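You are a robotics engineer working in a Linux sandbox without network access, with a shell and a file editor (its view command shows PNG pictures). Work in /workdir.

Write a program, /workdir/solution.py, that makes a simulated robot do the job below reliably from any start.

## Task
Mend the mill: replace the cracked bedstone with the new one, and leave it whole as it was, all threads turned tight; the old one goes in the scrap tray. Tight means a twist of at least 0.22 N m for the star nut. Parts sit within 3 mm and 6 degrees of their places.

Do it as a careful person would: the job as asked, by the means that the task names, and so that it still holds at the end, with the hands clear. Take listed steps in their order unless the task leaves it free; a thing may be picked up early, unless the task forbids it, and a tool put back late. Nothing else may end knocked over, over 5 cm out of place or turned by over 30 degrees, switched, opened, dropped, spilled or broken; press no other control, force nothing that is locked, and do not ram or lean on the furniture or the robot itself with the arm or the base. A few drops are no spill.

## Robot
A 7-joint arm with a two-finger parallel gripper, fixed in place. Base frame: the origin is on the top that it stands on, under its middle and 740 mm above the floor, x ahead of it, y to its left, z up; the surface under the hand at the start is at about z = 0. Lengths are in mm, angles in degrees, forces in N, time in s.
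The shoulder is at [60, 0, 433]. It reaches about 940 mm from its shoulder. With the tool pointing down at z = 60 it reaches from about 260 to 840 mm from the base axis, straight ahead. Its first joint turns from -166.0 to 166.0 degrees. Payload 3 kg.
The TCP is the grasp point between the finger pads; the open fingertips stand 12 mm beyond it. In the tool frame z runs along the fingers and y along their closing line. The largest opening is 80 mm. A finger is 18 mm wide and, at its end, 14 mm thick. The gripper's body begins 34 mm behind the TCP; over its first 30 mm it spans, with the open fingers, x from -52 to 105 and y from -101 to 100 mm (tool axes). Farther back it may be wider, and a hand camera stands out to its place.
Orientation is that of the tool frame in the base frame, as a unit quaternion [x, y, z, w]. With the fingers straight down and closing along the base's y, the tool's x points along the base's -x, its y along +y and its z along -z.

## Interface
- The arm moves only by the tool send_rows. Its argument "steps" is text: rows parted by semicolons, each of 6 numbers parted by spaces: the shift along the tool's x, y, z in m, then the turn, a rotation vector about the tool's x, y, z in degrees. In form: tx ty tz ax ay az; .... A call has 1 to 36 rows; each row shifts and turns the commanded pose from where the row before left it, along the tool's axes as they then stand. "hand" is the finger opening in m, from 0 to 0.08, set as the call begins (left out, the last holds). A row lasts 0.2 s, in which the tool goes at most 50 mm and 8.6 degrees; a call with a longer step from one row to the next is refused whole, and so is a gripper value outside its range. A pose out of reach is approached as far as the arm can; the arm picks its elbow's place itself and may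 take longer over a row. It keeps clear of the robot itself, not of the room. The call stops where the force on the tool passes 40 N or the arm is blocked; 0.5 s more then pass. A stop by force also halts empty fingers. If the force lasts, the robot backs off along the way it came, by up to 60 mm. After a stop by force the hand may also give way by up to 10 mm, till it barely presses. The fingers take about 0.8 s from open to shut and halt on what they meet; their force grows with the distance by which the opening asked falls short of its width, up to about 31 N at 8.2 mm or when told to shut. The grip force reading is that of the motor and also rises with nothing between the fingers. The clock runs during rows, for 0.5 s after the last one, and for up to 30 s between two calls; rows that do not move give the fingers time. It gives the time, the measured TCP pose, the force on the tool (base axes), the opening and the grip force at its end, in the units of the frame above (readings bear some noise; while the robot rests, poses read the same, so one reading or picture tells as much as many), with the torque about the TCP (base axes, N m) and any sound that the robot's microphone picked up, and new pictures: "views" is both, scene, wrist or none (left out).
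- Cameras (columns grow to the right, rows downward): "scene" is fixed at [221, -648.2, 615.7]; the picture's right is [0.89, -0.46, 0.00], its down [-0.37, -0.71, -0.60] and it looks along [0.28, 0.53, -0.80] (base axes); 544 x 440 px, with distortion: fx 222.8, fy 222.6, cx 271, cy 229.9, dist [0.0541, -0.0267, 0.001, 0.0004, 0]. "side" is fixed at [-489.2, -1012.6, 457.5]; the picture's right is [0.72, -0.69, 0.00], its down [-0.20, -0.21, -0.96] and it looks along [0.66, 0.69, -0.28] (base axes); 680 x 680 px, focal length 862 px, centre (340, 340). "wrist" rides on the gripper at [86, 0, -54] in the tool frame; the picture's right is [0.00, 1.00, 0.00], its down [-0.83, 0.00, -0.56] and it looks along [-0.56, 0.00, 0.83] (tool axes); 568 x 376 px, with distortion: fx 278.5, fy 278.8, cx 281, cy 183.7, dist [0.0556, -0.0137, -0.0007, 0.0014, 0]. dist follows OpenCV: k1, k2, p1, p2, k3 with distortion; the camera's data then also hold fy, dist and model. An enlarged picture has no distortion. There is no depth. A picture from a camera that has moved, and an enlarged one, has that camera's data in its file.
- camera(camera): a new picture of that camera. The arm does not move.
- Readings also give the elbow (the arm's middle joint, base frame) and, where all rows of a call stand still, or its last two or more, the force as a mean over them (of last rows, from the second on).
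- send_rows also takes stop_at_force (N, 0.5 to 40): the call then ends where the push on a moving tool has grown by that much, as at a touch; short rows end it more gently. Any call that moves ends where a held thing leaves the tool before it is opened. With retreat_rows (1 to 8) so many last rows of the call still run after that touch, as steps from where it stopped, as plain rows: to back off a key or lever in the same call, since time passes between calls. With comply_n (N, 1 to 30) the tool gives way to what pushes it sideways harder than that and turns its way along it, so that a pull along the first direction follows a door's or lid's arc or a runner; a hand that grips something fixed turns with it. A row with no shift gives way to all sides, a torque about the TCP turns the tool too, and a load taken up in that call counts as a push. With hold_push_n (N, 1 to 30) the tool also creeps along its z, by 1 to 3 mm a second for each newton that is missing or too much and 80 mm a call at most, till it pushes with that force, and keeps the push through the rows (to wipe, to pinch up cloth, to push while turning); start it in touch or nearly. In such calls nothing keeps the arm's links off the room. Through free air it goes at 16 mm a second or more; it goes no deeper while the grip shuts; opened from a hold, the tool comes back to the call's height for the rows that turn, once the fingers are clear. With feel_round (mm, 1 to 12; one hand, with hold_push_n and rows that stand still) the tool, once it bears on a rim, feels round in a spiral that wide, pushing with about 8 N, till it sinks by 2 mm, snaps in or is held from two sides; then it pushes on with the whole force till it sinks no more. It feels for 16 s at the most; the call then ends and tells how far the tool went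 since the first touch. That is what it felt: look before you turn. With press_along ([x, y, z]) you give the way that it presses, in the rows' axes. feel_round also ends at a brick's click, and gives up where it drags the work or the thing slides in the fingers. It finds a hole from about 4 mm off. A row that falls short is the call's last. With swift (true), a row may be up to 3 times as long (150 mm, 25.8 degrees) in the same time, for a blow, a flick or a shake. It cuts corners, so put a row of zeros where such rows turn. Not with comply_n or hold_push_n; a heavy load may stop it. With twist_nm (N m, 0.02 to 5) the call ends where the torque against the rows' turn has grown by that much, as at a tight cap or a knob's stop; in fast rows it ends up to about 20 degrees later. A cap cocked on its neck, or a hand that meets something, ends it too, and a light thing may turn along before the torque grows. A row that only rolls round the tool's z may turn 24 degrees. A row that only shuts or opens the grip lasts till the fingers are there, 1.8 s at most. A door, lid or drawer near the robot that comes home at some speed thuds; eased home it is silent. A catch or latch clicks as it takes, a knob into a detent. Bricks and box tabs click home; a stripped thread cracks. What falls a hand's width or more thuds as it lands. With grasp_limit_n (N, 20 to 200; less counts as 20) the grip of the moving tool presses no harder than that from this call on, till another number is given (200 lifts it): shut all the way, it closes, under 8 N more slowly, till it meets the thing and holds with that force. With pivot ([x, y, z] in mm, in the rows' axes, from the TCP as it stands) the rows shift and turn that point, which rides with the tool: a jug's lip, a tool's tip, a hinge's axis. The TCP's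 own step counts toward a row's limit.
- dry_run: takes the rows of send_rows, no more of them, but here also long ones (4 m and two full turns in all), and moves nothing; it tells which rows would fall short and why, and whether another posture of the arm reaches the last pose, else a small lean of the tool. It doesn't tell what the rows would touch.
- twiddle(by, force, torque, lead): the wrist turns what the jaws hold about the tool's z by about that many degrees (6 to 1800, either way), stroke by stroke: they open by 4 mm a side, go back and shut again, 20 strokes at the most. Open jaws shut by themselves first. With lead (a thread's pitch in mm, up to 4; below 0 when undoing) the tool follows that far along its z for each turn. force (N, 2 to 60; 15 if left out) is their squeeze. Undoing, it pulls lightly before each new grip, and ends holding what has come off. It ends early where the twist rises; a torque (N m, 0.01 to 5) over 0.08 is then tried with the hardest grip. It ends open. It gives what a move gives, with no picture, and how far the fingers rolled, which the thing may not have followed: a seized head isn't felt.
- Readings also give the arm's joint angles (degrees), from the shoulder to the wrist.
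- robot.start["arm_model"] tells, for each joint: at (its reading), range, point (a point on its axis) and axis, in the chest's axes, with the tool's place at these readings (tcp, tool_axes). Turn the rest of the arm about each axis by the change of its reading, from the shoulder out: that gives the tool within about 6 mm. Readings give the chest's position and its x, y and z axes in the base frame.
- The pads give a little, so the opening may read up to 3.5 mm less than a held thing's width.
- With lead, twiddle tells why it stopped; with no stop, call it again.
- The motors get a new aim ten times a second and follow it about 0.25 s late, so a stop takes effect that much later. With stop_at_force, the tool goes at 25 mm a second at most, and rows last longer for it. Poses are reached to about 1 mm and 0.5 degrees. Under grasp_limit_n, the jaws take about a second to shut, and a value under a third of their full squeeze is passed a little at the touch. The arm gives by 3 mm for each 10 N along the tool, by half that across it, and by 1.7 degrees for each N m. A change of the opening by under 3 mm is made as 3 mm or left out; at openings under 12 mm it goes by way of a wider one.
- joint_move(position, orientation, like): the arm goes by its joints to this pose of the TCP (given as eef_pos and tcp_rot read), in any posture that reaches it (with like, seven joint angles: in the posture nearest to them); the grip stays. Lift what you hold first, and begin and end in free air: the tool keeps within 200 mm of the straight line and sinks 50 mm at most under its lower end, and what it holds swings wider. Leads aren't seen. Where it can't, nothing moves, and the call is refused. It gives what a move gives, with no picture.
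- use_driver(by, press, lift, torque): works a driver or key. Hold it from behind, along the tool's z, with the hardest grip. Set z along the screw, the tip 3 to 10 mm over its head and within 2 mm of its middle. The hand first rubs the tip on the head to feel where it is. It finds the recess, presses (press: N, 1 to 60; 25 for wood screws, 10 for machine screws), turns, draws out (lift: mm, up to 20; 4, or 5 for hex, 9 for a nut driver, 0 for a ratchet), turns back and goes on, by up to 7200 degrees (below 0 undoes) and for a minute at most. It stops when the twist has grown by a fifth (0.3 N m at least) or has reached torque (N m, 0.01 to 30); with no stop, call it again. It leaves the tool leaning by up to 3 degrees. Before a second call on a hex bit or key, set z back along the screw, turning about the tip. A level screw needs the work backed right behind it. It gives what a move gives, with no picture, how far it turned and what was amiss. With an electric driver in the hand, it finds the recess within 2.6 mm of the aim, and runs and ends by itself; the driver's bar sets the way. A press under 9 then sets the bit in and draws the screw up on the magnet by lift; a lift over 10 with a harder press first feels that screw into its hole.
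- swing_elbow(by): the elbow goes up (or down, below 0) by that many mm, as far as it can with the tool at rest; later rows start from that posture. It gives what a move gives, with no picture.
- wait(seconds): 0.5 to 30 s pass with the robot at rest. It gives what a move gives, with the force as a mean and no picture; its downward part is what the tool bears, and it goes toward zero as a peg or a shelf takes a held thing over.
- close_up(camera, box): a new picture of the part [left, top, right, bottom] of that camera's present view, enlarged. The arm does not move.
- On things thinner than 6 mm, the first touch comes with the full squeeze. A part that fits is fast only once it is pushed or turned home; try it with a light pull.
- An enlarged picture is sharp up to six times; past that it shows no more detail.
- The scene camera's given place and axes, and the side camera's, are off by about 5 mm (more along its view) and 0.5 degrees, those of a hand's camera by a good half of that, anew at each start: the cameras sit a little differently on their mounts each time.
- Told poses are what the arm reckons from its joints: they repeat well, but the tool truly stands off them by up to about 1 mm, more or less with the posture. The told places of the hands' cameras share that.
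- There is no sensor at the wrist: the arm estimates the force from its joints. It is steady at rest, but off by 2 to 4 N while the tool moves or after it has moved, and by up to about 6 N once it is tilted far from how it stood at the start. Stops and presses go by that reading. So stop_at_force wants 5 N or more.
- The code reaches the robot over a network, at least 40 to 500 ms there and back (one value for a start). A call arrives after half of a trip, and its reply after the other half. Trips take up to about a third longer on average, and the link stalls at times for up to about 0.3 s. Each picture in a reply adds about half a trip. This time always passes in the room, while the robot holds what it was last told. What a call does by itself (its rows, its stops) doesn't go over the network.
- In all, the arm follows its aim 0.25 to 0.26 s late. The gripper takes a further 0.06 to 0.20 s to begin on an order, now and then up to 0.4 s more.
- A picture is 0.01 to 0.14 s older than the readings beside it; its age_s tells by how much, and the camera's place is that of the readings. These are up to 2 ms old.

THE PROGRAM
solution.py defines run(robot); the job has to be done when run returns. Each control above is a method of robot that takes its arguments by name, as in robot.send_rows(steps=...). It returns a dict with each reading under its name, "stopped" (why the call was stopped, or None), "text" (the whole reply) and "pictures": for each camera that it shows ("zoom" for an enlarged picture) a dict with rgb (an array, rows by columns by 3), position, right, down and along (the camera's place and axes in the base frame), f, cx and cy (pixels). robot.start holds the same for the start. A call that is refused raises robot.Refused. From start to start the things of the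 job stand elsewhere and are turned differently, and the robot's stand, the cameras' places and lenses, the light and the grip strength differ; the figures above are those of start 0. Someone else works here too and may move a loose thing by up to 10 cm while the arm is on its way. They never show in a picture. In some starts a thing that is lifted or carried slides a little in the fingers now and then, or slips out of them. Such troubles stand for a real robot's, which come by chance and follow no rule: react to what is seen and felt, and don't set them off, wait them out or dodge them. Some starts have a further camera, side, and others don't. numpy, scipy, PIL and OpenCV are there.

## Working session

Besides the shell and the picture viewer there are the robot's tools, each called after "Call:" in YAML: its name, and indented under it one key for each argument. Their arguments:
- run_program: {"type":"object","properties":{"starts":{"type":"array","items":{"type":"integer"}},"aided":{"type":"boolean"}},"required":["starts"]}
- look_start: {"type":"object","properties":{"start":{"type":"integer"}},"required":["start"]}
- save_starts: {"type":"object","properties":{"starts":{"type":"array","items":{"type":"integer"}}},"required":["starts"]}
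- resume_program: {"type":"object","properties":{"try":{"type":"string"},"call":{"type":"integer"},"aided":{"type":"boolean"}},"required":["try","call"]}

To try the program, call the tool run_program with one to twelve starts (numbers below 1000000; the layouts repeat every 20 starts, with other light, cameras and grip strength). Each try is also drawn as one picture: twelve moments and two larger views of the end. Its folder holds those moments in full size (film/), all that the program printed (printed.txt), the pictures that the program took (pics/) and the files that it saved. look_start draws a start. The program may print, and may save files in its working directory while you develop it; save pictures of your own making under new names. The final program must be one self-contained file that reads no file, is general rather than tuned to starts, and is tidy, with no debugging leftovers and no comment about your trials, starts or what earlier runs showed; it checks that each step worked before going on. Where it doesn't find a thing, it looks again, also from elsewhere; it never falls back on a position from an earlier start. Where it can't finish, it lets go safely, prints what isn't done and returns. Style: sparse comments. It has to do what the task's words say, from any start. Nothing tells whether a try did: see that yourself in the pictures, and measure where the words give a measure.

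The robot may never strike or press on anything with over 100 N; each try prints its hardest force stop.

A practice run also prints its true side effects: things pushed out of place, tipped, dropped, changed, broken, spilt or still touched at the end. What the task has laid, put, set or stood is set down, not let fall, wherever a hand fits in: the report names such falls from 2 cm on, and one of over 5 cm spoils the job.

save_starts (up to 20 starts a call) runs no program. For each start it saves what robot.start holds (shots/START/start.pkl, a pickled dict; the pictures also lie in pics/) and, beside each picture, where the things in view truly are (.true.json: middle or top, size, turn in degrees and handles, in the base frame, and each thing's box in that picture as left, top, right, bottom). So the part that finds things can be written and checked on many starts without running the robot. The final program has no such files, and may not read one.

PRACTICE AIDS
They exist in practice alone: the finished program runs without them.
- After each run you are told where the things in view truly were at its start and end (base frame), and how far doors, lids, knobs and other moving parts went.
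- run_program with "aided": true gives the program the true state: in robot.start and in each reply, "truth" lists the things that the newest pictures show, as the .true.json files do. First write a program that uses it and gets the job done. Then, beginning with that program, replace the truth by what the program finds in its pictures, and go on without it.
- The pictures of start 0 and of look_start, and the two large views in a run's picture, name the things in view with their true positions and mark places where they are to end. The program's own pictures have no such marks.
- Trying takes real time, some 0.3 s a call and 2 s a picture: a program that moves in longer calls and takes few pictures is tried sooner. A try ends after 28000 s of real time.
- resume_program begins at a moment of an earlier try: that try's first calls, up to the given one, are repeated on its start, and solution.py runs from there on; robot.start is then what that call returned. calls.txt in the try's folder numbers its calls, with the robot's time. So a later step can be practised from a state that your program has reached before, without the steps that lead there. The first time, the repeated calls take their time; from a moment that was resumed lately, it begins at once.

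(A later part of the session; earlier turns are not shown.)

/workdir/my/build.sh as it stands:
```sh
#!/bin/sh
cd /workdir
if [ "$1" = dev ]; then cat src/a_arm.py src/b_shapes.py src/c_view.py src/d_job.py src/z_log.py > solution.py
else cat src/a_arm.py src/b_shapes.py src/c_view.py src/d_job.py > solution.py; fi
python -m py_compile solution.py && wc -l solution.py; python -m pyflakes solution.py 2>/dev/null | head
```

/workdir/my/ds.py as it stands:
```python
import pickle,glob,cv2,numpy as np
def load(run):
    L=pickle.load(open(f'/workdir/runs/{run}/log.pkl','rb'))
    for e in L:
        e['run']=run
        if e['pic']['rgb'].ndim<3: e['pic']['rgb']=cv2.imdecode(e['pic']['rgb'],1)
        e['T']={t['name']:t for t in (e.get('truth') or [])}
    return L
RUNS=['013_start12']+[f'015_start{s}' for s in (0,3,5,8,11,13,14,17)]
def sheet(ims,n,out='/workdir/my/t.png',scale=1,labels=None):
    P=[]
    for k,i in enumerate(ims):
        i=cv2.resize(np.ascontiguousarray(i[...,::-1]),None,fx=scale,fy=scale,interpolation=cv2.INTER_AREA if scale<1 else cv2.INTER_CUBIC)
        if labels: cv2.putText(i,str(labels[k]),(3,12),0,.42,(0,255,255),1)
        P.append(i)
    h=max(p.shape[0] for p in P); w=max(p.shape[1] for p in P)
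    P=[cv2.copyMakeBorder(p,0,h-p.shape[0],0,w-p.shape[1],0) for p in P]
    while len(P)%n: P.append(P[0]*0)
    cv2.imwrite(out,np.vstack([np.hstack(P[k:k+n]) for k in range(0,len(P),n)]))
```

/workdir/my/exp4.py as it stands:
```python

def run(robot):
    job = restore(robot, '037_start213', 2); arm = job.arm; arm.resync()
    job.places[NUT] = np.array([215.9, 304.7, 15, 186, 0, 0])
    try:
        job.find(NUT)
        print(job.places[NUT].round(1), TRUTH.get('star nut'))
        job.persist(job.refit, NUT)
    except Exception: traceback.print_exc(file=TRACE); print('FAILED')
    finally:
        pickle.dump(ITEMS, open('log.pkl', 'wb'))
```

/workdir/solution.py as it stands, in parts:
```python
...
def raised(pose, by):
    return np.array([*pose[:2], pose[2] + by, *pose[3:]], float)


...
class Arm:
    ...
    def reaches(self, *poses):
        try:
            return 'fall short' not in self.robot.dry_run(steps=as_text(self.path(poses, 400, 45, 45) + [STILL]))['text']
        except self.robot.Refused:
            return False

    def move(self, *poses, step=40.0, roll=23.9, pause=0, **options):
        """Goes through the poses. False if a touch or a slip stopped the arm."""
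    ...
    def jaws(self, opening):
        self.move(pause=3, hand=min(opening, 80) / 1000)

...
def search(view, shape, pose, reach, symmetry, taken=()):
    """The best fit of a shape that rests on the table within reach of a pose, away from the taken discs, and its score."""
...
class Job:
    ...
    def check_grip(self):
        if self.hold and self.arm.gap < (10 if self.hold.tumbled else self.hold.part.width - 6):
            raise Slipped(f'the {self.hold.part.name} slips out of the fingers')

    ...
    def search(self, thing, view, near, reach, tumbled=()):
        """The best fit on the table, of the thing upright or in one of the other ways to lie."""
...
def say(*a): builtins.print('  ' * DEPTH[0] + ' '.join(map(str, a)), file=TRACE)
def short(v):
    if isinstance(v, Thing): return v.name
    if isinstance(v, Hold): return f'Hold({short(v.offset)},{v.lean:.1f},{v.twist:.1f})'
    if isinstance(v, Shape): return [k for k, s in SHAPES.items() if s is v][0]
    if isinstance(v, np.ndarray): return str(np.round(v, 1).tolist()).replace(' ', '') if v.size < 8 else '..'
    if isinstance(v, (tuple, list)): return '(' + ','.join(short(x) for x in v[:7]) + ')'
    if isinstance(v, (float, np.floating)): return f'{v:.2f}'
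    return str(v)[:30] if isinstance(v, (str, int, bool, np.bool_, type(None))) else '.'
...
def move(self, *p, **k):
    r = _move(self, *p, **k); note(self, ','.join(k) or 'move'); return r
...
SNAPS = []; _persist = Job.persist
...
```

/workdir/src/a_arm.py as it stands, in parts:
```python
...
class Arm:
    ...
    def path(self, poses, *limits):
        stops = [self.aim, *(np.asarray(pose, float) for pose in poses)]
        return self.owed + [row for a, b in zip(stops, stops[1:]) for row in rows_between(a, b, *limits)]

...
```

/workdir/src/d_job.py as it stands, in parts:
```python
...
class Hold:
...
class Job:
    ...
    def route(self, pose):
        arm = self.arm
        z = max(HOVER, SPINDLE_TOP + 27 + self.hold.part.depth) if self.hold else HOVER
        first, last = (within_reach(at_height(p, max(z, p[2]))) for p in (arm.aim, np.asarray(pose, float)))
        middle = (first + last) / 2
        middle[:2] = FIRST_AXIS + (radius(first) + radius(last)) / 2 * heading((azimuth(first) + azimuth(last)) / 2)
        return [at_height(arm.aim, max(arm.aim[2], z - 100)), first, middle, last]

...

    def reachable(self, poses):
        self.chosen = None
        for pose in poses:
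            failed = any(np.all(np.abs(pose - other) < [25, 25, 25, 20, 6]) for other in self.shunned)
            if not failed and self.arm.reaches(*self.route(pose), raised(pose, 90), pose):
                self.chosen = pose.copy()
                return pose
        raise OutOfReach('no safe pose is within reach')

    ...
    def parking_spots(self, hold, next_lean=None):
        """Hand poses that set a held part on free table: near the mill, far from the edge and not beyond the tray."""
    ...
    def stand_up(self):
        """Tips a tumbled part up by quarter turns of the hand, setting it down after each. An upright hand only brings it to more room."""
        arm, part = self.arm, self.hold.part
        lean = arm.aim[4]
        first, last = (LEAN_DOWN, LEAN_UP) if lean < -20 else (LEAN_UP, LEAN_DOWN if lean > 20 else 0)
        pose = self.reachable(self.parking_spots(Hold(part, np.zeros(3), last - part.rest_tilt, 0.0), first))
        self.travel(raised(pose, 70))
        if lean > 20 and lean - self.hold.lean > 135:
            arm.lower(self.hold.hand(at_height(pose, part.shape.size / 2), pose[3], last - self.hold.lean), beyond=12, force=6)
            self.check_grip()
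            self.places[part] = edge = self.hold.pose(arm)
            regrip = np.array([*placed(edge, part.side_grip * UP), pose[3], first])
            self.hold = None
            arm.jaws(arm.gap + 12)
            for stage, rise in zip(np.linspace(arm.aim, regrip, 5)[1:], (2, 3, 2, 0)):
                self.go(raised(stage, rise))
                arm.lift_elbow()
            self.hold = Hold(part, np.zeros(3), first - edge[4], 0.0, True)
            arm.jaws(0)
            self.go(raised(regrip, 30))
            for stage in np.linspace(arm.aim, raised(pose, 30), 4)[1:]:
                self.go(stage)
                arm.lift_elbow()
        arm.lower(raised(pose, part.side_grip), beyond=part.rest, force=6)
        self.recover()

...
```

```bash
cd /workdir && cut -c1-190 runs/039_start213/trace.txt | grep -v "s views\|PIC\|SEARCH" | head -120
```

```text
> find star nut
  175s step [215.9,304.7,260.0,62.9,20.0] e [0.4,-0.2,-0.3] F [-0.3,-1.1,-1.1] Tz -0.07 gap 59.2 sw 19 
  190s step [215.9,304.7,260.0,152.9,20.0] e [-0.1,0.1,-0.3] F [-0.3,-0.4,-0.2] Tz -0.04 gap 59.2 sw 28 
  201s step [383.5,324.0,340.0,90.0,20.0] e [0.7,-0.8,-0.1] F [0.9,-1.1,-0.1] Tz 0.01 gap 59.2 sw 0 
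< find None [395.0,454.5,17.7,239.3,90.0,30.0]
> refit star nut
  > pick star nut
    > approach star nut
      > reachable ([397.6,458.9,17.7,149.3,-2.0],[397.6,458.9,17.7,-30.7,-2.0],[392.9,451.0,20.0,239.3,0.0],[392.9,451.0,20.0,239.3,50.0])
      < reachable [397.6,458.9,17.7,149.3,-2.0] 
      219s step,hand [397.6,458.9,225.0,149.3,-2.0] e [0.7,-0.7,-0.3] F [-0.4,-1.7,0.2] Tz -0.17 gap 59.2 sw 17 
      220s step,hand [397.6,458.9,107.7,149.3,-2.0] e [0.8,-0.9,-0.0] F [0.5,-0.4,0.3] Tz -0.01 gap 59.2 sw 29 
      223s stop_at_force [397.6,458.9,58.7,149.3,-2.0] e [0.1,-1.0,-0.3] F [1.6,0.2,0.5] Tz 0.04 gap 59.2 sw 34 
      225s step,stop_at_force [397.6,458.9,52.7,149.3,-2.0] e [0.6,-1.2,-0.1] F [0.9,0.2,0.3] Tz 0.01 gap 59.2 sw 34 
      > confirm star nut .
        FIT nut [395.0,454.3,17.7,239.1,90.0,30.0] support 0.41 ERR [-0.4,-0.4,-0.3] yaw -0.9 true tilt 90
      < confirm True [395.0,454.3,17.7,239.1,90.0,30.0]
      228s move [397.6,458.7,47.7,149.1,-2.0] e [0.2,-0.9,-0.4] F [0.7,-0.4,-1.4] Tz -0.19 gap 59.2 sw 36 
      230s stop_at_force [397.6,458.7,23.7,149.1,-2.0] e [0.7,-1.0,0.1] F [0.6,-1.0,0.9] Tz -0.16 gap 59.2 sw 38 
      231s step,stop_at_force [397.6,458.7,17.7,149.1,-2.0] e [0.4,-1.0,-0.2] F [0.7,-1.1,0.1] Tz 0.04 gap 59.2 sw 38 
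    < approach True 
    > grasp star nut
      233s pause,hand [397.6,458.7,17.7,149.1,-2.0] e [0.4,-1.0,-0.1] F [0.7,-1.0,0.2] Tz 0.04 gap 20.0 sw 38 
      > see_in_hand 3
        FIT nut [397.9,457.6,21.2,149.1,80.6,29.9] support 0.37 ERR [5.1,-2.9,2.3] yaw 30.0 true tilt 90
      < see_in_hand None 
    < grasp None Hold([-0.8,0.0,-0.2],-92.0,30.0)
    > lift_off
      236s stop_at_force [397.6,458.7,29.7,149.1,-2.0] e [-0.0,-1.6,-0.3] F [1.1,0.2,-0.7] Tz -0.2 gap 20.0 sw 38 
      238s step [397.6,458.7,77.7,149.1,-2.0] e [0.5,-1.2,-0.2] F [1.1,-0.5,0.2] Tz 0.01 gap 20.0 sw 37 
    < lift_off None 
  < pick None 
  > stand_up
    > reachable .
    < reachable [468.4,521.9,15.0,45.0,0.0] 
    244s step [468.4,521.9,225.0,45.0,0.0] e [1.6,-1.0,-0.2] F [-0.2,-0.6,0.2] Tz 0.04 gap 20.0 sw 53 
    248s step [468.4,521.9,85.0,45.0,0.0] e [1.6,-0.9,0.1] F [0.9,-0.5,-0.2] Tz -0.16 gap 20.0 sw 30 
    252s stop_at_force [468.4,521.9,25.0,45.0,0.0] e [0.9,-1.8,-0.1] F [0.2,-0.6,0.2] Tz -0.15 gap 20.0 sw 41 
    254s step,stop_at_force [468.4,521.9,17.5,45.0,0.0] e [1.1,-1.0,0.0] F [0.7,-0.7,0.7] Tz -0.15 gap 20.0 sw 41 stopped in row 9: the force on the tool changed by as much a
    > recover
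      256s pause,hand [468.4,521.9,17.5,45.0,0.0] e [1.1,-1.0,0.0] F [0.9,-0.8,0.2] Tz -0.14 gap 60.0 sw 41 
      258s step [468.4,521.9,130.0,45.0,0.0] e [0.6,-0.9,0.9] F [1.1,0.3,-1.5] Tz -0.22 gap 60.0 sw 39 
      > locate star nut
        > find star nut
          261s step [470.1,521.5,260.0,51.8,20.0] e [1.5,-1.7,0.6] F [0.9,-0.1,-1.0] Tz -0.08 gap 60.0 sw 36 
        < find None [465.7,524.6,17.7,134.6,90.0,30.0]
      < locate None [465.7,524.6,17.7,134.6,90.0,30.0]
    < recover None 
  < stand_up None 
< refit False 
> refit star nut
  > pick star nut
    > approach star nut
      > reachable ([462.9,527.4,20.0,134.6,0.0],[469.3,520.9,17.7,44.6,-2.0],[469.3,520.9,17.7,224.6,-2.0],[462.9,527.4,20.0,-45.4,-35.0],[462.9,527.4,20.0,134.6,50.0])
      < reachable [462.9,527.4,20.0,134.6,0.0] 
      277s step,hand [462.9,527.4,225.0,134.6,0.0] e [1.0,-1.5,0.8] F [0.0,-0.4,0.4] Tz -0.21 gap 60.0 sw 26 
      280s step,hand [462.9,527.4,225.0,134.6,0.0] e [0.4,0.2,-0.8] F [1.2,-0.8,0.1] Tz -0.19 gap 60.0 sw 13 
      282s step,hand [462.9,527.4,110.0,134.6,0.0] e [0.6,-0.0,0.2] F [-0.5,-1.1,0.8] Tz 0.03 gap 60.0 sw 29 
      284s stop_at_force [462.9,527.4,61.0,134.6,0.0] e [0.4,-0.5,-0.2] F [-0.4,0.1,-1.2] Tz 0.0 gap 60.0 sw 37 
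      286s step,stop_at_force [462.9,527.4,55.0,134.6,0.0] e [-0.1,0.1,-0.4] F [0.1,-0.3,-0.3] Tz -0.17 gap 60.0 sw 40 
      > confirm star nut .
        FIT nut [466.4,523.9,17.7,134.6,90.0,30.0] support 0.75 ERR [0.9,-0.7,-0.3] yaw -0.4 true tilt 90
      < confirm True [466.4,523.9,17.7,134.6,90.0,30.0]
      289s move [463.5,526.7,50.0,134.6,0.0] e [-0.1,-0.7,-0.1] F [0.4,-0.1,1.0] Tz 0.06 gap 60.0 sw 40 
      291s stop_at_force [463.5,526.7,26.0,134.6,0.0] e [-0.3,-0.3,-0.1] F [0.4,-1.2,0.3] Tz 0.08 gap 60.0 sw 41 
      292s step,stop_at_force [463.5,526.7,20.0,134.6,0.0] e [0.1,0.2,-0.5] F [0.2,-1.1,0.9] Tz -0.09 gap 60.0 sw 41 
    < approach True 
    > grasp star nut
      294s pause,hand [463.5,526.7,20.0,134.6,0.0] e [-0.0,0.3,-0.2] F [0.3,-1.1,1.0] Tz -0.1 gap 38.8 sw 41 
      > see_in_hand 3
        FIT nut [466.8,523.6,17.8,134.6,89.6,29.0] support 0.73 ERR [1.3,-0.9,-0.2] yaw -1.4 true tilt 90
      < see_in_hand [4.7,2.0,-89.6,29.0] 
    < grasp None Hold([4.1,0.0,1.8],-90.0,30.0)
    > lift_off
      297s stop_at_force [463.5,526.7,32.0,134.6,0.0] e [-0.7,-0.7,-0.8] F [0.2,-0.1,-0.3] Tz -0.22 gap 38.8 sw 41 
      299s step [463.5,526.7,80.0,134.6,0.0] e [0.2,-0.2,-0.4] F [0.8,0.1,-1.5] Tz -0.13 gap 38.8 sw 40 
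    < lift_off None 
  < pick None 
  > stand_up
    > reachable .
    < reachable [468.4,521.9,15.0,45.0,0.0] 
    304s step [468.4,521.9,225.0,45.0,0.0] e [0.3,0.5,0.3] F [-0.5,-1.1,0.5] Tz -0.07 gap 38.8 sw 49 
    308s step [468.4,521.9,85.0,45.0,0.0] e [0.7,0.2,0.1] F [-0.4,0.1,0.4] Tz -0.06 gap 38.8 sw 37 
    312s stop_at_force [468.4,521.9,25.0,45.0,0.0] e [0.1,-0.1,0.1] F [0.6,-0.4,-1.1] Tz -0.06 gap 38.8 sw 41 
    314s step,stop_at_force [468.4,521.9,19.8,45.0,0.0] e [0.6,-0.0,0.0] F [0.1,-0.2,0.2] Tz -0.15 gap 38.8 sw 41 stopped in row 7: the force on the tool changed by as much a
    > recover
      316s pause,hand [468.4,521.9,19.8,45.0,0.0] e [0.5,0.1,-0.1] F [-0.1,-0.1,-0.1] Tz -0.16 gap 59.8 sw 41 
      318s step [468.4,521.9,130.0,45.0,0.0] e [-0.2,-0.1,0.3] F [0.9,-0.2,-0.8] Tz -0.15 gap 59.8 sw 39 
      > locate star nut
        > find star nut
          320s step [466.1,519.0,260.0,52.0,20.0] e [0.7,0.1,0.5] F [0.2,-0.7,-0.9] Tz -0.1 gap 59.8 sw 36 
        < find None [466.0,520.0,17.7,45.1,90.0,30.0]
      < locate None [466.0,520.0,17.7,45.1,90.0,30.0]
    < recover None 
  < stand_up None 
< refit False 
> refit star nut
  > pick star nut
    > approach star nut
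      > reachable ([468.8,522.8,20.0,45.1,50.0],[468.8,522.8,20.0,45.1,0.0],[462.4,516.4,17.7,-44.9,-2.0],[462.4,516.4,17.7,135.1,-2.0],[468.8,522.8,20.0,225.1,-35.0])
      < reachable [468.8,522.8,20.0,45.1,0.0] 
      339s step,hand [468.8,522.8,225.0,45.1,0.0] e [0.2,0.5,0.2] F [-0.2,-0.1,0.3] Tz 0.06 gap 59.8 sw 27 
      342s step,hand [468.8,522.8,110.0,45.1,0.0] e [0.6,-0.6,0.6] F [0.1,-0.5,0.3] Tz -0.1 gap 59.8 sw 29 
      345s stop_at_force [468.8,522.8,61.0,45.1,0.0] e [-0.2,-0.3,0.4] F [0.1,-0.2,0.0] Tz -0.08 gap 59.8 sw 36 
      347s step,stop_at_force [468.8,522.8,55.0,45.1,0.0] e [-0.2,0.2,0.4] F [0.5,-0.4,-0.3] Tz -0.27 gap 59.8 sw 39 
      > confirm star nut .
        FIT nut [465.6,518.9,17.7,44.7,90.0,30.0] support 0.69 ERR [0.1,-0.6,-0.3] yaw -0.3 true tilt 90
      < confirm True [465.6,518.9,17.7,44.7,90.0,30.0]
      350s move [468.5,521.7,50.0,44.7,0.0] e [0.3,-0.8,0.0] F [-0.3,-0.7,-1.0] Tz 0.07 gap 59.8 sw 40 
      351s stop_at_force [468.5,521.7,26.0,44.7,0.0] e [0.0,-0.1,0.5] F [0.7,-0.9,0.6] Tz -0.09 gap 59.8 sw 40 
      353s step,stop_at_force [468.5,521.7,20.0,44.7,0.0] e [0.0,0.2,0.5] F [-0.4,0.2,1.3] Tz -0.06 gap 59.8 sw 40 
    < approach True 
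    > grasp star nut
      355s pause,hand [468.5,521.7,20.0,44.7,0.0] e [0.0,0.1,0.5] F [-0.5,0.1,1.4] Tz -0.07 gap 38.5 sw 40 
      > see_in_hand 3
        FIT nut [465.0,518.3,18.2,44.7,89.6,29.9] support 0.66 ERR [-0.5,-1.2,0.1] yaw -0.3 true tilt 90
      < see_in_hand [4.9,2.4,-89.6,29.9] 
    < grasp None Hold([4.2,-0.0,2.8],-90.0,30.0)
    > lift_off
      358s stop_at_force [468.5,521.7,32.0,44.7,0.0] e [-0.1,-0.1,0.2] F [-0.1,-0.3,-1.6] Tz -0.04 gap 38.5 sw 40 
```

```bash
cd /workdir && python - <<'EOF'
def sub(f,a,b,n=1):
    s=open(f).read(); assert s.count(a)==n,(a,s.count(a)); open(f,'w').write(s.replace(a,b))
d='src/d_job.py'
sub(d,"""    def reachable(self, poses):
        self.chosen = None
        for pose in poses:
            failed = any(np.all(np.abs(pose - other) < [25, 25, 25, 20, 6]) for other in self.shunned)
            if not failed and self.arm.reaches(*self.route(pose), raised(pose, 90), pose):
""","""    def reaches(self, pose):
        failed = any(np.all(np.abs(pose - other) < [25, 25, 25, 20, 6]) for other in self.shunned)
        return not failed and self.arm.reaches(*self.route(pose), raised(pose, 90), pose)

    def reachable(self, poses):
        self.chosen = None
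        for pose in poses:
            if self.reaches(pose):
""")
sub(d,"""        pose = self.reachable(self.parking_spots(Hold(part, np.zeros(3), last - part.rest_tilt, 0.0), first))
""","""        spots = self.parking_spots(Hold(part, np.zeros(3), last - part.rest_tilt, 0.0), first)
        pose = self.reachable(spot for spot in spots if self.reaches(np.r_[spot[:4], first]))
""")
EOF
my/build.sh dev && cat my/exp4.py >> solution.py
```

```text
1437 solution.py
```

Call:
resume_program:
  try: "037_start213"
  call: 81
  aided: true

```text
start 213: the program ran to its end; ended at 459 s after 135 calls; force stops 0; side effects: none; picture: runs/040_start213/film.png
truly, at the start (base frame, mm): new bedstone middle [401.0, 296.0, 9.0], turned -160.0 degrees; mill hopper middle [171.0, 324.0, 92.0], turned 45.0 degrees; mill crank middle [197.0, 350.0, 132.0], turned 45.0 degrees; brass collar middle [171.0, 324.0, 150.0], turned 45.0 degrees; star nut middle [171.0, 324.0, 164.0], turned 45.0 degrees; scrap tray top [313.0, 467.0, 4.0], turned -108.0 degrees
truly, at the end (base frame, mm): new bedstone middle [404.0, 295.0, 9.0], turned -159.0 degrees; runner stone middle [171.0, 324.0, 82.0], turned 45.0 degrees; mill hopper middle [171.0, 324.0, 92.0], turned 45.0 degrees; mill crank middle [197.0, 350.0, 132.0], turned 45.0 degrees; brass collar middle [172.0, 324.0, 151.0], turned 45.0 degrees; star nut middle [171.0, 324.0, 173.0], turned -75.0 degrees; scrap tray top [313.0, 467.0, 4.0], turned -108.0 degrees; scrap tray middle [313.0, 467.0, 13.0], turned -108.0 degrees; leaflet middle [50.0, 610.0, 133.0], turned 37.0 degrees; peg board middle [-83.0, 169.0, 27.0], turned 45.0 degrees
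[394.9 454.6  17.7 239.3  90.   30. ] {'name': 'star nut', 'centre': [398.0, 459.0, 18.0], 'size': [40.0, 36.0, 20.0], 'yaw': 150.0, 'tilt': 90, 'foot_top_z': [-8.0, 44.0]}
```

```bash
cd /workdir && cat > my/exp5.py <<'EOF'

RNG = np.random.default_rng(); _travel = Job.travel; TRIED = set()
def travel(self, pose, **o):
    key = SNAPS[-1]['index']
    if self.hold and not self.hold.tumbled and key not in TRIED:
        TRIED.add(key)
        if RNG.random() < 0.4:
            pts = np.array([self.arm.aim, *self.route(pose), pose], float)
            dist = np.r_[0, np.cumsum(np.linalg.norm(np.diff(pts[:, :3], axis=0), axis=1) + 1e-3)]
            u = RNG.uniform(0, dist[-1] - 30)
            at = lambda s: np.array([np.interp(s, dist, c) for c in pts.T])
            self.arm.move(*pts[1:][dist[1:] < u], at(u), step=25)
            self.check_grip()
            say('DROP', self.hold.part.name, short(at(u)), 'd %.0f' % np.linalg.norm(at(u)[:2] - self.mill[:2]))
            self.arm.move(at(u + 30), step=15, hand=0.08)
            self.arm.jaws(0)
            self.check_grip()
    return _travel(self, pose, **o)
Job.travel = travel
EOF
cat > my/t37.py <<'EOF'
import sys,re,numpy as np
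for d in sys.argv[1:]:
    L=open(d+'/trace.txt').read().split('\n'); print('==',d[5:],open(d+'/printed.txt').read().strip()[:90])
    for i,l in enumerate(L):
        if l.startswith('> recover'):
            drop=[x.strip() for x in L[max(0,i-9):i] if 'DROP' in x]
            what=re.search(r"the (.*) slips",L[i-1])
            j=next((j for j in range(i,len(L)) if L[j].strip().startswith(('< locate','<! locate'))),len(L)-1)
            q=re.search(r'\[[^\]]*\]',L[j]); views=sum('PIC' in x and 'zoom' not in x for x in L[i:j])
            err=[re.search(r'support (\S+) ?(ERR.*)?',x).group(0) for x in L[i:j] if q and 'support' in x and q.group(0).split(',')[:3]==re.search(r'\[[^\]]*\]',x).group(0).split(',')[:3]]
            print('  ',L[i-1].split()[1],drop[-1][5:] if drop else 'SLIP '+what.group(1),'->',q.group(0) if q else 'LOST','views',views,*err[-1:])
EOF
my/build.sh dev && cat my/exp5.py >> solution.py
```

```text
1437 solution.py
```

Call:
run_program:
  starts: [240,241,242,243,244,245,246,247,248,249]
  aided: true

```text
start 240: the program ran to its end; ended at 460 s after 289 calls; force stops 0; side effects: pm worn was dropped, not set down; picture: runs/041_start240/film.png
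truly, at the start (base frame, mm): new bedstone middle [43.0, -472.0, 9.0], turned 65.0 degrees; runner stone middle [158.0, -350.0, 81.0], turned -90.0 degrees; mill hopper middle [158.0, -350.0, 92.0], turned -90.0 degrees; mill crank middle [158.0, -387.0, 132.0], turned -90.0 degrees; brass collar middle [158.0, -350.0, 150.0], turned -90.0 degrees; star nut middle [158.0, -350.0, 164.0], turned -90.0 degrees; scrap tray top [165.0, -588.0, 4.0], turned 97.0 degrees
truly, at the end (base frame, mm): new bedstone middle [158.0, -350.0, 64.0], turned 90.0 degrees; runner stone middle [157.0, -350.0, 82.0], turned -90.0 degrees; mill hopper middle [-185.0, -749.0, 40.0], turned 159.0 degrees; mill crank middle [203.0, -445.0, 11.0], turned 159.0 degrees; brass collar middle [-33.0, -553.0, 4.0], turned -90.0 degrees; star nut middle [-2.0, -608.0, 10.0], turned -74.0 degrees; cracked bedstone middle [156.0, -580.0, 13.0], turned -42.0 degrees; scrap tray top [165.0, -588.0, 4.0], turned 97.0 degrees; leaflet middle [385.0, -441.0, 133.0], turned -95.0 degrees
Stopped: a step fails again and again. Not done: fitting the hopper, fitting the crank, fitting the collar, fitting the star nut, screwing the star nut down, tightening the star nut.

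start 241: the program ran to its end; ended at 532 s after 263 calls; force stops 0; side effects: none; picture: runs/041_start241/film.png
truly, at the start (base frame, mm): new bedstone middle [668.0, 52.0, 9.0], turned -93.0 degrees; runner stone middle [500.0, 158.0, 81.0], turned 0.0 degrees; mill hopper middle [500.0, 158.0, 92.0], turned 0.0 degrees; mill crank middle [537.0, 158.0, 132.0], turned 0.0 degrees; brass collar middle [500.0, 158.0, 150.0], turned 0.0 degrees; star nut middle [500.0, 158.0, 164.0], turned 0.0 degrees; scrap tray top [810.0, 138.0, 4.0], turned 0.0 degrees
truly, at the end (base frame, mm): new bedstone middle [638.0, 140.0, 24.0], turned -84.0 degrees; runner stone middle [491.0, -2.0, 9.0], turned 45.0 degrees; mill hopper middle [172.0, -237.0, 40.0], turned -115.0 degrees; mill crank middle [626.0, 112.0, 11.0], turned -53.0 degrees; brass collar middle [592.0, 95.0, 4.0], turned 91.0 degrees; star nut middle [610.0, -32.0, 10.0], turned -29.0 degrees; cracked bedstone middle [809.0, 142.0, 13.0], turned -45.0 degrees; scrap tray top [810.0, 138.0, 4.0], turned 0.0 degrees; scrap tray middle [810.0, 138.0, 13.0], turned 0.0 degrees
Stopped: the new bedstone is nowhere to be seen. Not done: fitting the new bedstone, fitting the runner stone, fitting the hopper, fitting the crank, fitting the collar, fitting the star nut, screwing the star nut down, tightening the star nut.

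start 242: the program ran to its end; ended at 1048 s after 537 calls; force stops 0; side effects: pm worn was dropped, not set down; picture: runs/041_start242/film.png
truly, at the start (base frame, mm): new bedstone middle [647.0, 8.0, 9.0], turned 52.0 degrees; mill hopper middle [550.0, 108.0, 92.0], turned 0.0 degrees; mill crank middle [587.0, 108.0, 132.0], turned 0.0 degrees; brass collar middle [550.0, 108.0, 150.0], turned 0.0 degrees; star nut middle [550.0, 108.0, 164.0], turned 0.0 degrees; scrap tray top [788.0, 81.0, 4.0], turned 144.0 degrees
truly, at the end (base frame, mm): new bedstone middle [550.0, 108.0, 64.0], turned 90.0 degrees; runner stone middle [550.0, 108.0, 82.0], turned -1.0 degrees; mill hopper middle [549.0, 110.0, 92.0], turned -68.0 degrees; mill crank middle [587.0, 108.0, 132.0], turned -1.0 degrees; brass collar middle [550.0, 109.0, 150.0], turned 0.0 degrees; star nut middle [550.0, 108.0, 164.0], turned -76.0 degrees; cracked bedstone middle [766.0, 82.0, 13.0], turned -172.0 degrees; scrap tray top [788.0, 82.0, 4.0], turned 144.0 degrees; leaflet middle [516.0, 364.0, 133.0], turned 2.0 degrees; scrap tray middle [788.0, 82.0, 13.0], turned 144.0 degrees; peg board middle [260.0, 178.0, 27.0], turned 0.0 degrees
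The mill is mended.

start 243: the program ran to its end; ended at 633 s after 371 calls; force stops 0; side effects: none; picture: runs/041_start243/film.png
truly, at the start (base frame, mm): new bedstone middle [500.0, 339.0, 9.0], turned 65.0 degrees; runner stone middle [400.0, 258.0, 81.0], turned 0.0 degrees; mill hopper middle [400.0, 258.0, 92.0], turned 0.0 degrees; mill crank middle [436.0, 258.0, 132.0], turned 0.0 degrees; brass collar middle [400.0, 258.0, 150.0], turned 0.0 degrees; star nut middle [400.0, 258.0, 164.0], turned 0.0 degrees; scrap tray top [710.0, 238.0, 4.0], turned 0.0 degrees
truly, at the end (base frame, mm): new bedstone middle [400.0, 258.0, 64.0], turned 0.0 degrees; runner stone middle [400.0, 257.0, 82.0], turned 1.0 degrees; mill hopper middle [-4.0, 351.0, 39.0], turned 97.0 degrees; mill crank middle [737.0, 52.0, 20.0], turned -135.0 degrees; brass collar middle [660.0, 67.0, 4.0], turned -45.0 degrees; star nut middle [601.0, 96.0, 10.0], turned -30.0 degrees; cracked bedstone middle [708.0, 240.0, 13.0], turned 29.0 degrees; scrap tray top [710.0, 239.0, 4.0], turned 0.0 degrees
Stopped: a step fails again and again. Not done: fitting the hopper, fitting the crank, fitting the collar, fitting the star nut, screwing the star nut down, tightening the star nut.

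start 244: the program ran to its end; ended at 796 s after 448 calls; force stops 0; side effects: none; picture: runs/041_start244/film.png
truly, at the start (base frame, mm): new bedstone middle [600.0, -84.0, 9.0], turned 120.0 degrees; mill hopper middle [450.0, 58.0, 92.0], turned 0.0 degrees; mill crank middle [487.0, 58.0, 132.0], turned 0.0 degrees; brass collar middle [450.0, 58.0, 150.0], turned 0.0 degrees; star nut middle [450.0, 58.0, 164.0], turned 0.0 degrees; scrap tray top [760.0, 38.0, 4.0], turned 0.0 degrees
truly, at the end (base frame, mm): new bedstone middle [450.0, 58.0, 64.0], turned 90.0 degrees; runner stone middle [449.0, 58.0, 82.0], turned 0.0 degrees; mill hopper middle [450.0, 58.0, 92.0], turned 4.0 degrees; mill crank middle [486.0, 58.0, 132.0], turned -1.0 degrees; brass collar middle [449.0, 58.0, 150.0], turned 2.0 degrees; star nut middle [450.0, 58.0, 164.0], turned -15.0 degrees; cracked bedstone middle [760.0, 38.0, 13.0], turned -45.0 degrees; scrap tray top [761.0, 39.0, 4.0], turned 0.0 degrees; leaflet middle [416.0, 351.0, 133.0], turned 11.0 degrees; peg board middle [160.0, 128.0, 27.0], turned 0.0 degrees; scrap tray middle [761.0, 39.0, 13.0], turned 0.0 degrees
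The mill is mended.

start 245: the program ran to its end; ended at 424 s after 227 calls; force stops 0; side effects: none; picture: runs/041_start245/film.png
truly, at the start (base frame, mm): new bedstone middle [497.0, -553.0, 9.0], turned 37.0 degrees; mill hopper middle [465.0, -313.0, 92.0], turned -45.0 degrees; mill crank middle [491.0, -339.0, 132.0], turned -45.0 degrees; brass collar middle [465.0, -313.0, 150.0], turned -45.0 degrees; star nut middle [465.0, -313.0, 164.0], turned -45.0 degrees; scrap tray top [670.0, -546.0, 4.0], turned -45.0 degrees
truly, at the end (base frame, mm): new bedstone middle [497.0, -553.0, 9.0], turned 37.0 degrees; runner stone middle [384.0, -376.0, 9.0], turned -46.0 degrees; mill hopper middle [408.0, -185.0, 42.0], turned -90.0 degrees; mill crank middle [496.0, -670.0, 11.0], turned -73.0 degrees; brass collar middle [372.0, -512.0, 4.0], turned -55.0 degrees; star nut middle [288.0, -335.0, 10.0], turned 38.0 degrees; cracked bedstone middle [670.0, -547.0, 13.0], turned -75.0 degrees; scrap tray top [670.0, -546.0, 4.0], turned -45.0 degrees; leaflet middle [576.0, -88.0, 133.0], turned -45.0 degrees
Stopped: a step fails again and again. Not done: fitting the new bedstone, fitting the runner stone, fitting the hopper, fitting the crank, fitting the collar, fitting the star nut, screwing the star nut down, tightening the star nut.

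start 246: the program ran to its end; ended at 304 s after 167 calls; force stops 0; side effects: none; picture: runs/041_start246/film.png
truly, at the start (base frame, mm): new bedstone middle [681.0, 5.0, 9.0], turned 130.0 degrees; runner stone middle [550.0, 158.0, 81.0], turned 0.0 degrees; mill hopper middle [550.0, 158.0, 92.0], turned 0.0 degrees; mill crank middle [587.0, 158.0, 132.0], turned 0.0 degrees; brass collar middle [550.0, 158.0, 150.0], turned 0.0 degrees; star nut middle [550.0, 158.0, 164.0], turned 0.0 degrees; scrap tray top [860.0, 138.0, 4.0], turned 0.0 degrees
truly, at the end (base frame, mm): new bedstone middle [681.0, 5.0, 9.0], turned 130.0 degrees; runner stone middle [550.0, 158.0, 82.0], turned 0.0 degrees; mill hopper middle [550.0, 157.0, 92.0], turned 6.0 degrees; mill crank middle [556.0, -137.0, 20.0], turned -45.0 degrees; brass collar middle [599.0, -40.0, 4.0], turned -10.0 degrees; star nut middle [422.0, -62.0, 10.0], turned 61.0 degrees; scrap tray top [860.0, 138.0, 4.0], turned 0.0 degrees; scrap tray middle [860.0, 138.0, 13.0], turned 0.0 degrees
Stopped: the hopper is nowhere to be seen. Not done: taking off the hopper, taking off the runner stone, scrapping the cracked bedstone, fitting the new bedstone, fitting the runner stone, fitting the hopper, fitting the crank, fitting the collar, fitting the star nut, screwing the star nut down, tightening the star nut.

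start 247: the program ran to its end; ended at 823 s after 455 calls; force stops 0; side effects: none; picture: runs/041_start247/film.png
truly, at the start (base frame, mm): new bedstone middle [579.0, 115.0, 9.0], turned -26.0 degrees; mill hopper middle [450.0, 58.0, 92.0], turned 0.0 degrees; mill crank middle [487.0, 58.0, 132.0], turned 0.0 degrees; brass collar middle [450.0, 58.0, 150.0], turned 0.0 degrees; star nut middle [450.0, 58.0, 164.0], turned 0.0 degrees; scrap tray top [760.0, 38.0, 4.0], turned 0.0 degrees
truly, at the end (base frame, mm): new bedstone middle [450.0, 58.0, 64.0], turned -90.0 degrees; runner stone middle [450.0, 59.0, 82.0], turned 0.0 degrees; mill hopper middle [450.0, 58.0, 92.0], turned -11.0 degrees; mill crank middle [486.0, 58.0, 132.0], turned -1.0 degrees; brass collar middle [450.0, 58.0, 150.0], turned 0.0 degrees; star nut middle [450.0, 58.0, 164.0], turned -16.0 degrees; cracked bedstone middle [759.0, 38.0, 13.0], turned -45.0 degrees; scrap tray top [762.0, 39.0, 4.0], turned 0.0 degrees; leaflet middle [358.0, 328.0, 133.0], turned -2.0 degrees; peg board middle [160.0, 128.0, 27.0], turned 0.0 degrees; scrap tray middle [762.0, 39.0, 13.0], turned 0.0 degrees
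The mill is mended.

start 248: the program ran to its end; ended at 566 s after 339 calls; force stops 0; side effects: none; picture: runs/041_start248/film.png
truly, at the start (base frame, mm): new bedstone middle [736.0, 41.0, 9.0], turned 0.0 degrees; mill hopper middle [500.0, 158.0, 92.0], turned 0.0 degrees; mill crank middle [537.0, 158.0, 132.0], turned 0.0 degrees; brass collar middle [500.0, 158.0, 150.0], turned 0.0 degrees; star nut middle [500.0, 158.0, 164.0], turned 0.0 degrees; scrap tray top [710.0, 185.0, 4.0], turned 120.0 degrees
truly, at the end (base frame, mm): new bedstone middle [500.0, 158.0, 64.0], turned -90.0 degrees; runner stone middle [500.0, 157.0, 82.0], turned 0.0 degrees; mill hopper middle [213.0, 288.0, 47.0], turned 13.0 degrees; mill crank middle [671.0, -53.0, 11.0], turned -135.0 degrees; brass collar middle [609.0, -33.0, 4.0], turned -45.0 degrees; star nut middle [526.0, -193.0, 10.0], turned -80.0 degrees; cracked bedstone middle [708.0, 182.0, 13.0], turned -15.0 degrees; scrap tray top [710.0, 185.0, 4.0], turned 120.0 degrees
Stopped: a step fails again and again. Not done: fitting the hopper, fitting the crank, fitting the collar, fitting the star nut, screwing the star nut down, tightening the star nut.

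start 249: the program ran to its end; ended at 313 s after 175 calls; force stops 0; side effects: none; picture: runs/041_start249/film.png
truly, at the start (base frame, mm): new bedstone middle [635.0, -14.0, 9.0], turned 142.0 degrees; mill hopper middle [450.0, 108.0, 92.0], turned 0.0 degrees; mill crank middle [487.0, 108.0, 132.0], turned 0.0 degrees; brass collar middle [450.0, 108.0, 150.0], turned 0.0 degrees; star nut middle [450.0, 108.0, 164.0], turned 0.0 degrees; scrap tray top [668.0, 127.0, 4.0], turned 152.0 degrees
truly, at the end (base frame, mm): new bedstone middle [635.0, -14.0, 9.0], turned 142.0 degrees; mill hopper middle [450.0, 109.0, 92.0], turned -70.0 degrees; mill crank middle [636.0, -188.0, 20.0], turned -45.0 degrees; brass collar middle [531.0, -113.0, 4.0], turned -46.0 degrees; star nut middle [742.0, -53.0, 10.0], turned 15.0 degrees; scrap tray top [668.0, 127.0, 4.0], turned 152.0 degrees; scrap tray middle [668.0, 127.0, 13.0], turned 152.0 degrees
Stopped: the hopper is nowhere to be seen. Not done: taking off the hopper, taking off the runner stone, scrapping the cracked bedstone, fitting the new bedstone, fitting the runner stone, fitting the hopper, fitting the crank, fitting the collar, fitting the star nut, screwing the star nut down, tightening the star nut.
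```

```bash
cd /workdir; python my/t37.py runs/041_* | cut -c1-200
```

```text
== 041_start240 Stopped: a step fails again and again. Not done: fitting the hopper, fitting the crank, fi
   take_off crank [141.3,-388.6,258.0,-100.7,3.9] d 42 -> [231.3,-473.9,11.7,-111.0,90.0,-90.0] views 1 support 0.71 ERR [-0.5,-0.7,0.7] yaw -0.0 true tilt 90
   take_off hopper [126.0,-408.5,281.0,-98.2,0.0] d 67 -> [-199.1,-789.7,40.0,-111.1,90.0,0.0] views 3 support 0.81 ERR [1.8,0.3,-0.0] yaw -0.1 true tilt 90
   scrap cracked bedstone [165.6,-567.8,225.0,-132.1,34.0] d 218 -> [157.2,-581.2,20.0,-42.7,0.0,0.0] views 1 support 0.90 ERR [1.2,-1.2,-4.0] yaw -0.7 true tilt 0
== 041_start241 Stopped: the new bedstone is nowhere to be seen. Not done: fitting the new bedstone, fitti
   take_off collar [502.5,157.1,225.0,-0.3,0.0] d 3 -> [591.7,96.3,14.5,-5.0,0.0,0.0] views 1 support 0.79 ERR [-0.3,1.3,0.0] yaw -6.0 true tilt 0
   take_off crank [520.2,143.2,258.0,-4.1,2.8] d 26 -> [614.8,151.1,11.7,38.5,90.0,-90.0] views 1 support 0.64 ERR [-0.7,1.1,0.7] yaw 0.5 true tilt 90
   take_off hopper [383.9,204.2,281.0,-39.8,0.0] d 124 -> [655.1,375.3,40.0,5.0,90.0,0.0] views 8 support 0.54 ERR [439.3,608.5,-0.0] yaw 30.0 true tilt 90
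   refit new bedstone [572.5,120.7,225.0,-72.1,45.0] d 82 -> LOST views 8
== 041_start242 The mill is mended.
   take_off SLIP crank -> [549.0,108.4,148.0,-1.6,0.0,0.0] views 1
   take_off SLIP crank -> [549.0,108.4,148.0,0.7,0.0,0.0] views 1
   scrap cracked bedstone [762.1,77.5,182.0,98.7,33.0] d 215 -> [766.2,82.9,20.0,188.4,0.0,0.0] views 1 support 0.88 ERR [0.2,0.9,-4.0] yaw 0.4 true tilt 0
   refit SLIP new bedstone -> [638.2,8.4,20.0,-34.9,0.0,0.0] views 1 support 0.95 ERR [-0.8,1.4,0.0] yaw 0.1 true tilt 0
   refit runner stone [477.9,-111.2,118.6,-0.0,45.0] d 231 -> [477.5,-111.2,20.0,88.7,0.0,0.0] views 1 support 0.86 ERR [-0.5,0.8,0.0] yaw -0.3 true tilt 0
   refit SLIP runner stone -> [478.1,-109.7,20.0,87.1,0.0,0.0] views 1 support 0.86 ERR [0.1,0.3,0.0] yaw 0.1 true tilt 0
   refit hopper [387.6,-172.0,153.8,-45.0,0.0] d 324 -> [499.4,-125.4,40.0,22.4,90.0,0.0] views 1 support 0.92 ERR [-0.3,-0.2,-0.0] yaw -0.6 true tilt 90
== 041_start243 Stopped: a step fails again and again. Not done: fitting the hopper, fitting the crank, fi
   take_off hopper [340.3,287.1,281.0,-20.9,0.0] d 67 -> [-47.6,345.6,40.0,-173.4,90.0,0.0] views 6 support 0.86 ERR [0.1,-0.3,1.0] yaw -0.4 true tilt 90
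   take_off runner stone [408.5,246.6,225.0,-72.2,45.0] d 14 -> [530.0,107.2,-2.7,-0.1,180.0,0.0] views 1 support 0.76 ERR [1.0,1.2,-0.7] yaw -12.1 true tilt 180
   refit new bedstone [500.1,339.2,115.0,0.0,45.0] d 129 -> [501.2,339.6,20.0,-25.7,0.0,0.0] views 1 support 0.95 ERR [1.2,0.6,-0.0] yaw -0.7 true tilt 0
== 041_start244 The mill is mended.
   take_off star nut [693.9,-117.2,225.0,-72.7,0.0] d 301 -> [694.4,-116.9,15.0,-72.9,0.0,0.0] views 1 support 0.72 ERR [0.4,0.1,0.0] yaw 1.1 true tilt 0
   take_off SLIP crank -> [449.6,57.9,148.0,-1.1,0.0,0.0] views 1
   refit star nut [693.6,-117.2,112.4,-14.1,0.0] d 300 -> [693.4,-118.1,15.0,-12.9,0.0,0.0] views 1 support 0.74 ERR [0.4,-0.1,0.0] yaw 1.1 true tilt 0
== 041_start245 Stopped: a step fails again and again. Not done: fitting the new bedstone, fitting the run
   take_off star nut [296.5,-334.5,225.0,-13.0,0.0] d 171 -> [289.4,-335.7,15.0,-21.3,0.0,0.0] views 1 support 0.75 ERR [1.4,-0.7,0.0] yaw 0.7 true tilt 0
   take_off SLIP collar -> [373.4,-511.5,14.5,-90.0,0.0,0.0] views 1 support 0.95 ERR [1.4,0.5,0.0] yaw -35.0 true tilt 0
   take_off crank [396.5,-334.9,258.0,-67.1,8.8] d 73 -> [503.6,-629.6,11.7,17.0,90.0,-90.0] views 7 support 0.68 ERR [3.2,0.4,0.7] yaw 0.0 true tilt 90
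   take_off runner stone [403.2,-375.5,225.0,-134.9,45.0] d 89 -> [386.1,-376.4,20.0,-45.9,0.0,0.0] views 1 support 0.85 ERR [2.1,-0.4,0.0] yaw 0.1 true tilt 0
== 041_start246 Stopped: the hopper is nowhere to be seen. Not done: taking off the hopper, taking off the
   take_off collar [597.9,-33.0,225.0,0.2,0.0] d 197 -> [599.9,-39.2,14.5,0.2,0.0,0.0] views 1 support 0.95 ERR [0.9,0.8,0.0] yaw 10.2 true tilt 0
   take_off hopper [534.0,166.2,281.0,-5.5,0.0] d 18 -> LOST views 8
== 041_start247 The mill is mended.
   refit new bedstone [578.6,116.3,207.5,-29.7,45.0] d 141 -> [569.5,113.2,20.0,-29.7,0.0,0.0] views 1 support 0.96 ERR [0.5,1.2,0.0] yaw 0.3 true tilt 0
   refit hopper [456.4,-151.8,281.0,-33.8,0.0] d 211 -> [504.1,-150.2,86.0,-29.1,0.0,0.0] views 1 support 0.96 ERR [1.1,0.8,-0.0] yaw 10.9 true tilt 0
== 041_start248 Stopped: a step fails again and again. Not done: fitting the hopper, fitting the crank, fi
   take_off star nut [543.3,99.8,225.0,102.1,0.0] d 74 -> [524.6,-191.7,4.6,101.9,180.0,0.0] views 4 support 0.63 ERR [-1.4,1.3,-0.4] yaw 1.9 true tilt 180
   take_off crank [653.3,-59.0,258.0,-80.1,31.1] d 267 -> [709.1,-37.7,11.7,-45.1,90.0,-90.0] views 1 support 0.72 ERR [0.6,0.5,0.7] yaw -0.1 true tilt 90
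   refit new bedstone [568.7,-29.6,225.0,-8.2,0.0] d 201 -> [550.0,-35.1,20.0,-92.4,0.0,0.0] views 1 support 0.95 ERR [-0.0,0.9,0.0] yaw -0.4 true tilt 0
   refit hopper [460.6,177.2,281.0,-13.7,0.0] d 43 -> [209.1,292.7,86.0,-4.3,0.0,0.0] views 8 support 0.53 ERR [-3.9,4.7,-5.0] yaw -17.3 true tilt 9
== 041_start249 Stopped: the hopper is nowhere to be seen. Not done: taking off the hopper, taking off the
   take_off hopper [474.0,94.1,281.0,-3.3,0.0] d 28 -> LOST views 8
```

```bash
cd /workdir && for s in 245:"refit new bedstone" 240:"refit hopper" 243:"refit hopper" 248:"refit hopper"; do f=runs/041_start${s%%:*}/trace.txt; echo "== $s"; n=$(grep -n "^> ${s#*:}" $f | tail -9 | head -1 | cut -d: -f1); sed -n "$n,\$p" $f | grep -v "s views\|PIC\|SEARCH" | head -14 | cut -c1-260; done; python - <<'EOF'
import sys; sys.path.insert(0,'/workdir/my')
from ds import *
ims=[]
for s in (240,243,248,241,245,246):
    L=load(f'041_start{s}')
    Z=[e for e in L if e['tag']=='zoom']
    i=[i for i,e in enumerate(L) if e['tag']=='zoom' and e['fits'] and e['fits'][0][0]==('crank' if s==245 else 'hopper')]
    e=L[i[-1]-1] if s in (240,243,248,245) else L[-8] if s==241 else L[-8]
    ims.append(e['pic']['rgb'])
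sheet(ims,3,scale=.8,labels=(240,243,248,241,245,246))
EOF
```

```text
== 245:refit new bedstone
> refit new bedstone
  > pick new bedstone
    > approach new bedstone
      > reachable ()
      <! reachable OutOfReach('no safe pose is within reach')
    <! approach OutOfReach('no safe pose is within reach')
  <! pick OutOfReach('no safe pose is within reach')
<! refit OutOfReach('no safe pose is within reach')
405s step [670.9,-543.7,380.0,-164.9,33.0] e [-0.6,0.8,-0.6] F [0.2,1.2,0.4] Tz -0.13 gap 79.9 sw 0 
> refit new bedstone
  > pick new bedstone
    > approach new bedstone
      > reachable ()
      <! reachable OutOfReach('no safe pose is within reach')
== 240:refit hopper
> refit hopper
  > pick hopper
    > approach hopper
      > reachable ([-199.1,-789.7,40.0,-111.1,50.0],[-199.1,-789.7,40.0,-111.1,0.0],[-199.1,-789.7,40.0,68.9,-35.0])
      <! reachable OutOfReach('no safe pose is within reach')
    <! approach OutOfReach('no safe pose is within reach')
  <! pick OutOfReach('no safe pose is within reach')
<! refit OutOfReach('no safe pose is within reach')
435s step [157.9,-350.1,380.0,-180.0,0.0] e [-0.9,-0.0,1.2] F [1.4,-0.7,0.8] Tz 0.0 gap 79.5 sw 21 
> refit hopper
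  > pick hopper
    > approach hopper
      > reachable ([-199.1,-789.7,40.0,-111.1,50.0],[-199.1,-789.7,40.0,-111.1,0.0],[-199.1,-789.7,40.0,68.9,-35.0])
      <! reachable OutOfReach('no safe pose is within reach')
== 243:refit hopper
> refit hopper
  > pick hopper
    > approach hopper
      > reachable ([-47.6,345.6,40.0,6.6,-35.0],[-47.6,345.6,40.0,186.6,50.0])
      <! reachable OutOfReach('no safe pose is within reach')
    <! approach OutOfReach('no safe pose is within reach')
  <! pick OutOfReach('no safe pose is within reach')
<! refit OutOfReach('no safe pose is within reach')
611s step [400.1,257.8,380.0,-90.0,0.0] e [-0.5,0.1,-0.5] F [0.7,0.9,-1.4] Tz -0.18 gap 79.5 sw 31 
> refit hopper
  > pick hopper
    > approach hopper
      > reachable ([-47.6,345.6,40.0,6.6,-35.0],[-47.6,345.6,40.0,186.6,50.0])
      <! reachable OutOfReach('no safe pose is within reach')
== 248:refit hopper
> refit hopper
  > pick hopper
    > approach hopper
      > reachable ([370.0,206.5,86.0,-45.1,0.0],[370.0,206.5,86.0,-30.1,0.0],[370.0,206.5,86.0,-60.1,0.0],[370.0,206.5,86.0,-15.1,0.0],[370.0,206.5,86.0,-0.1,0.0],[370.0,206.5,86.0,14.9,0.0],[370.0,206.5,86.0,29.9,0.0])
      < reachable [370.0,206.5,86.0,-45.1,0.0] 
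      473s step,hand [370.0,206.5,225.0,-45.1,0.0] e [0.4,-0.6,-0.7] F [0.1,-0.5,2.1] Tz -0.25 gap 79.5 sw 2 
      474s step,hand [370.0,206.5,176.0,-45.1,0.0] e [0.3,-0.1,-1.2] F [-0.2,0.5,0.8] Tz 0.01 gap 79.5 sw 3 
      477s stop_at_force [370.0,206.5,127.0,-45.1,0.0] e [0.7,0.3,-0.6] F [-0.5,-0.2,0.5] Tz -0.19 gap 79.5 sw 5 
      478s step,stop_at_force [370.0,206.5,121.0,-45.1,0.0] e [0.8,-0.3,-0.8] F [0.0,-1.0,1.8] Tz -0.21 gap 79.5 sw 5 
      > confirm hopper .
        FIT hopper [369.8,206.9,86.0,-45.1,0.0,0.0] support 0.86 ERR [-0.2,-0.1,0.0] yaw -0.1 true tilt 0
      < confirm True [369.8,206.9,86.0,-45.1,0.0,0.0]
      480s move [369.8,206.9,116.0,-45.1,0.0] e [0.3,-0.4,-0.9] F [0.6,0.0,1.2] Tz -0.03 gap 79.5 sw 5 
      481s stop_at_force [369.8,206.9,92.0,-45.1,0.0] e [0.6,0.1,-0.3] F [-0.1,0.2,0.5] Tz -0.18 gap 79.5 sw 4 
```

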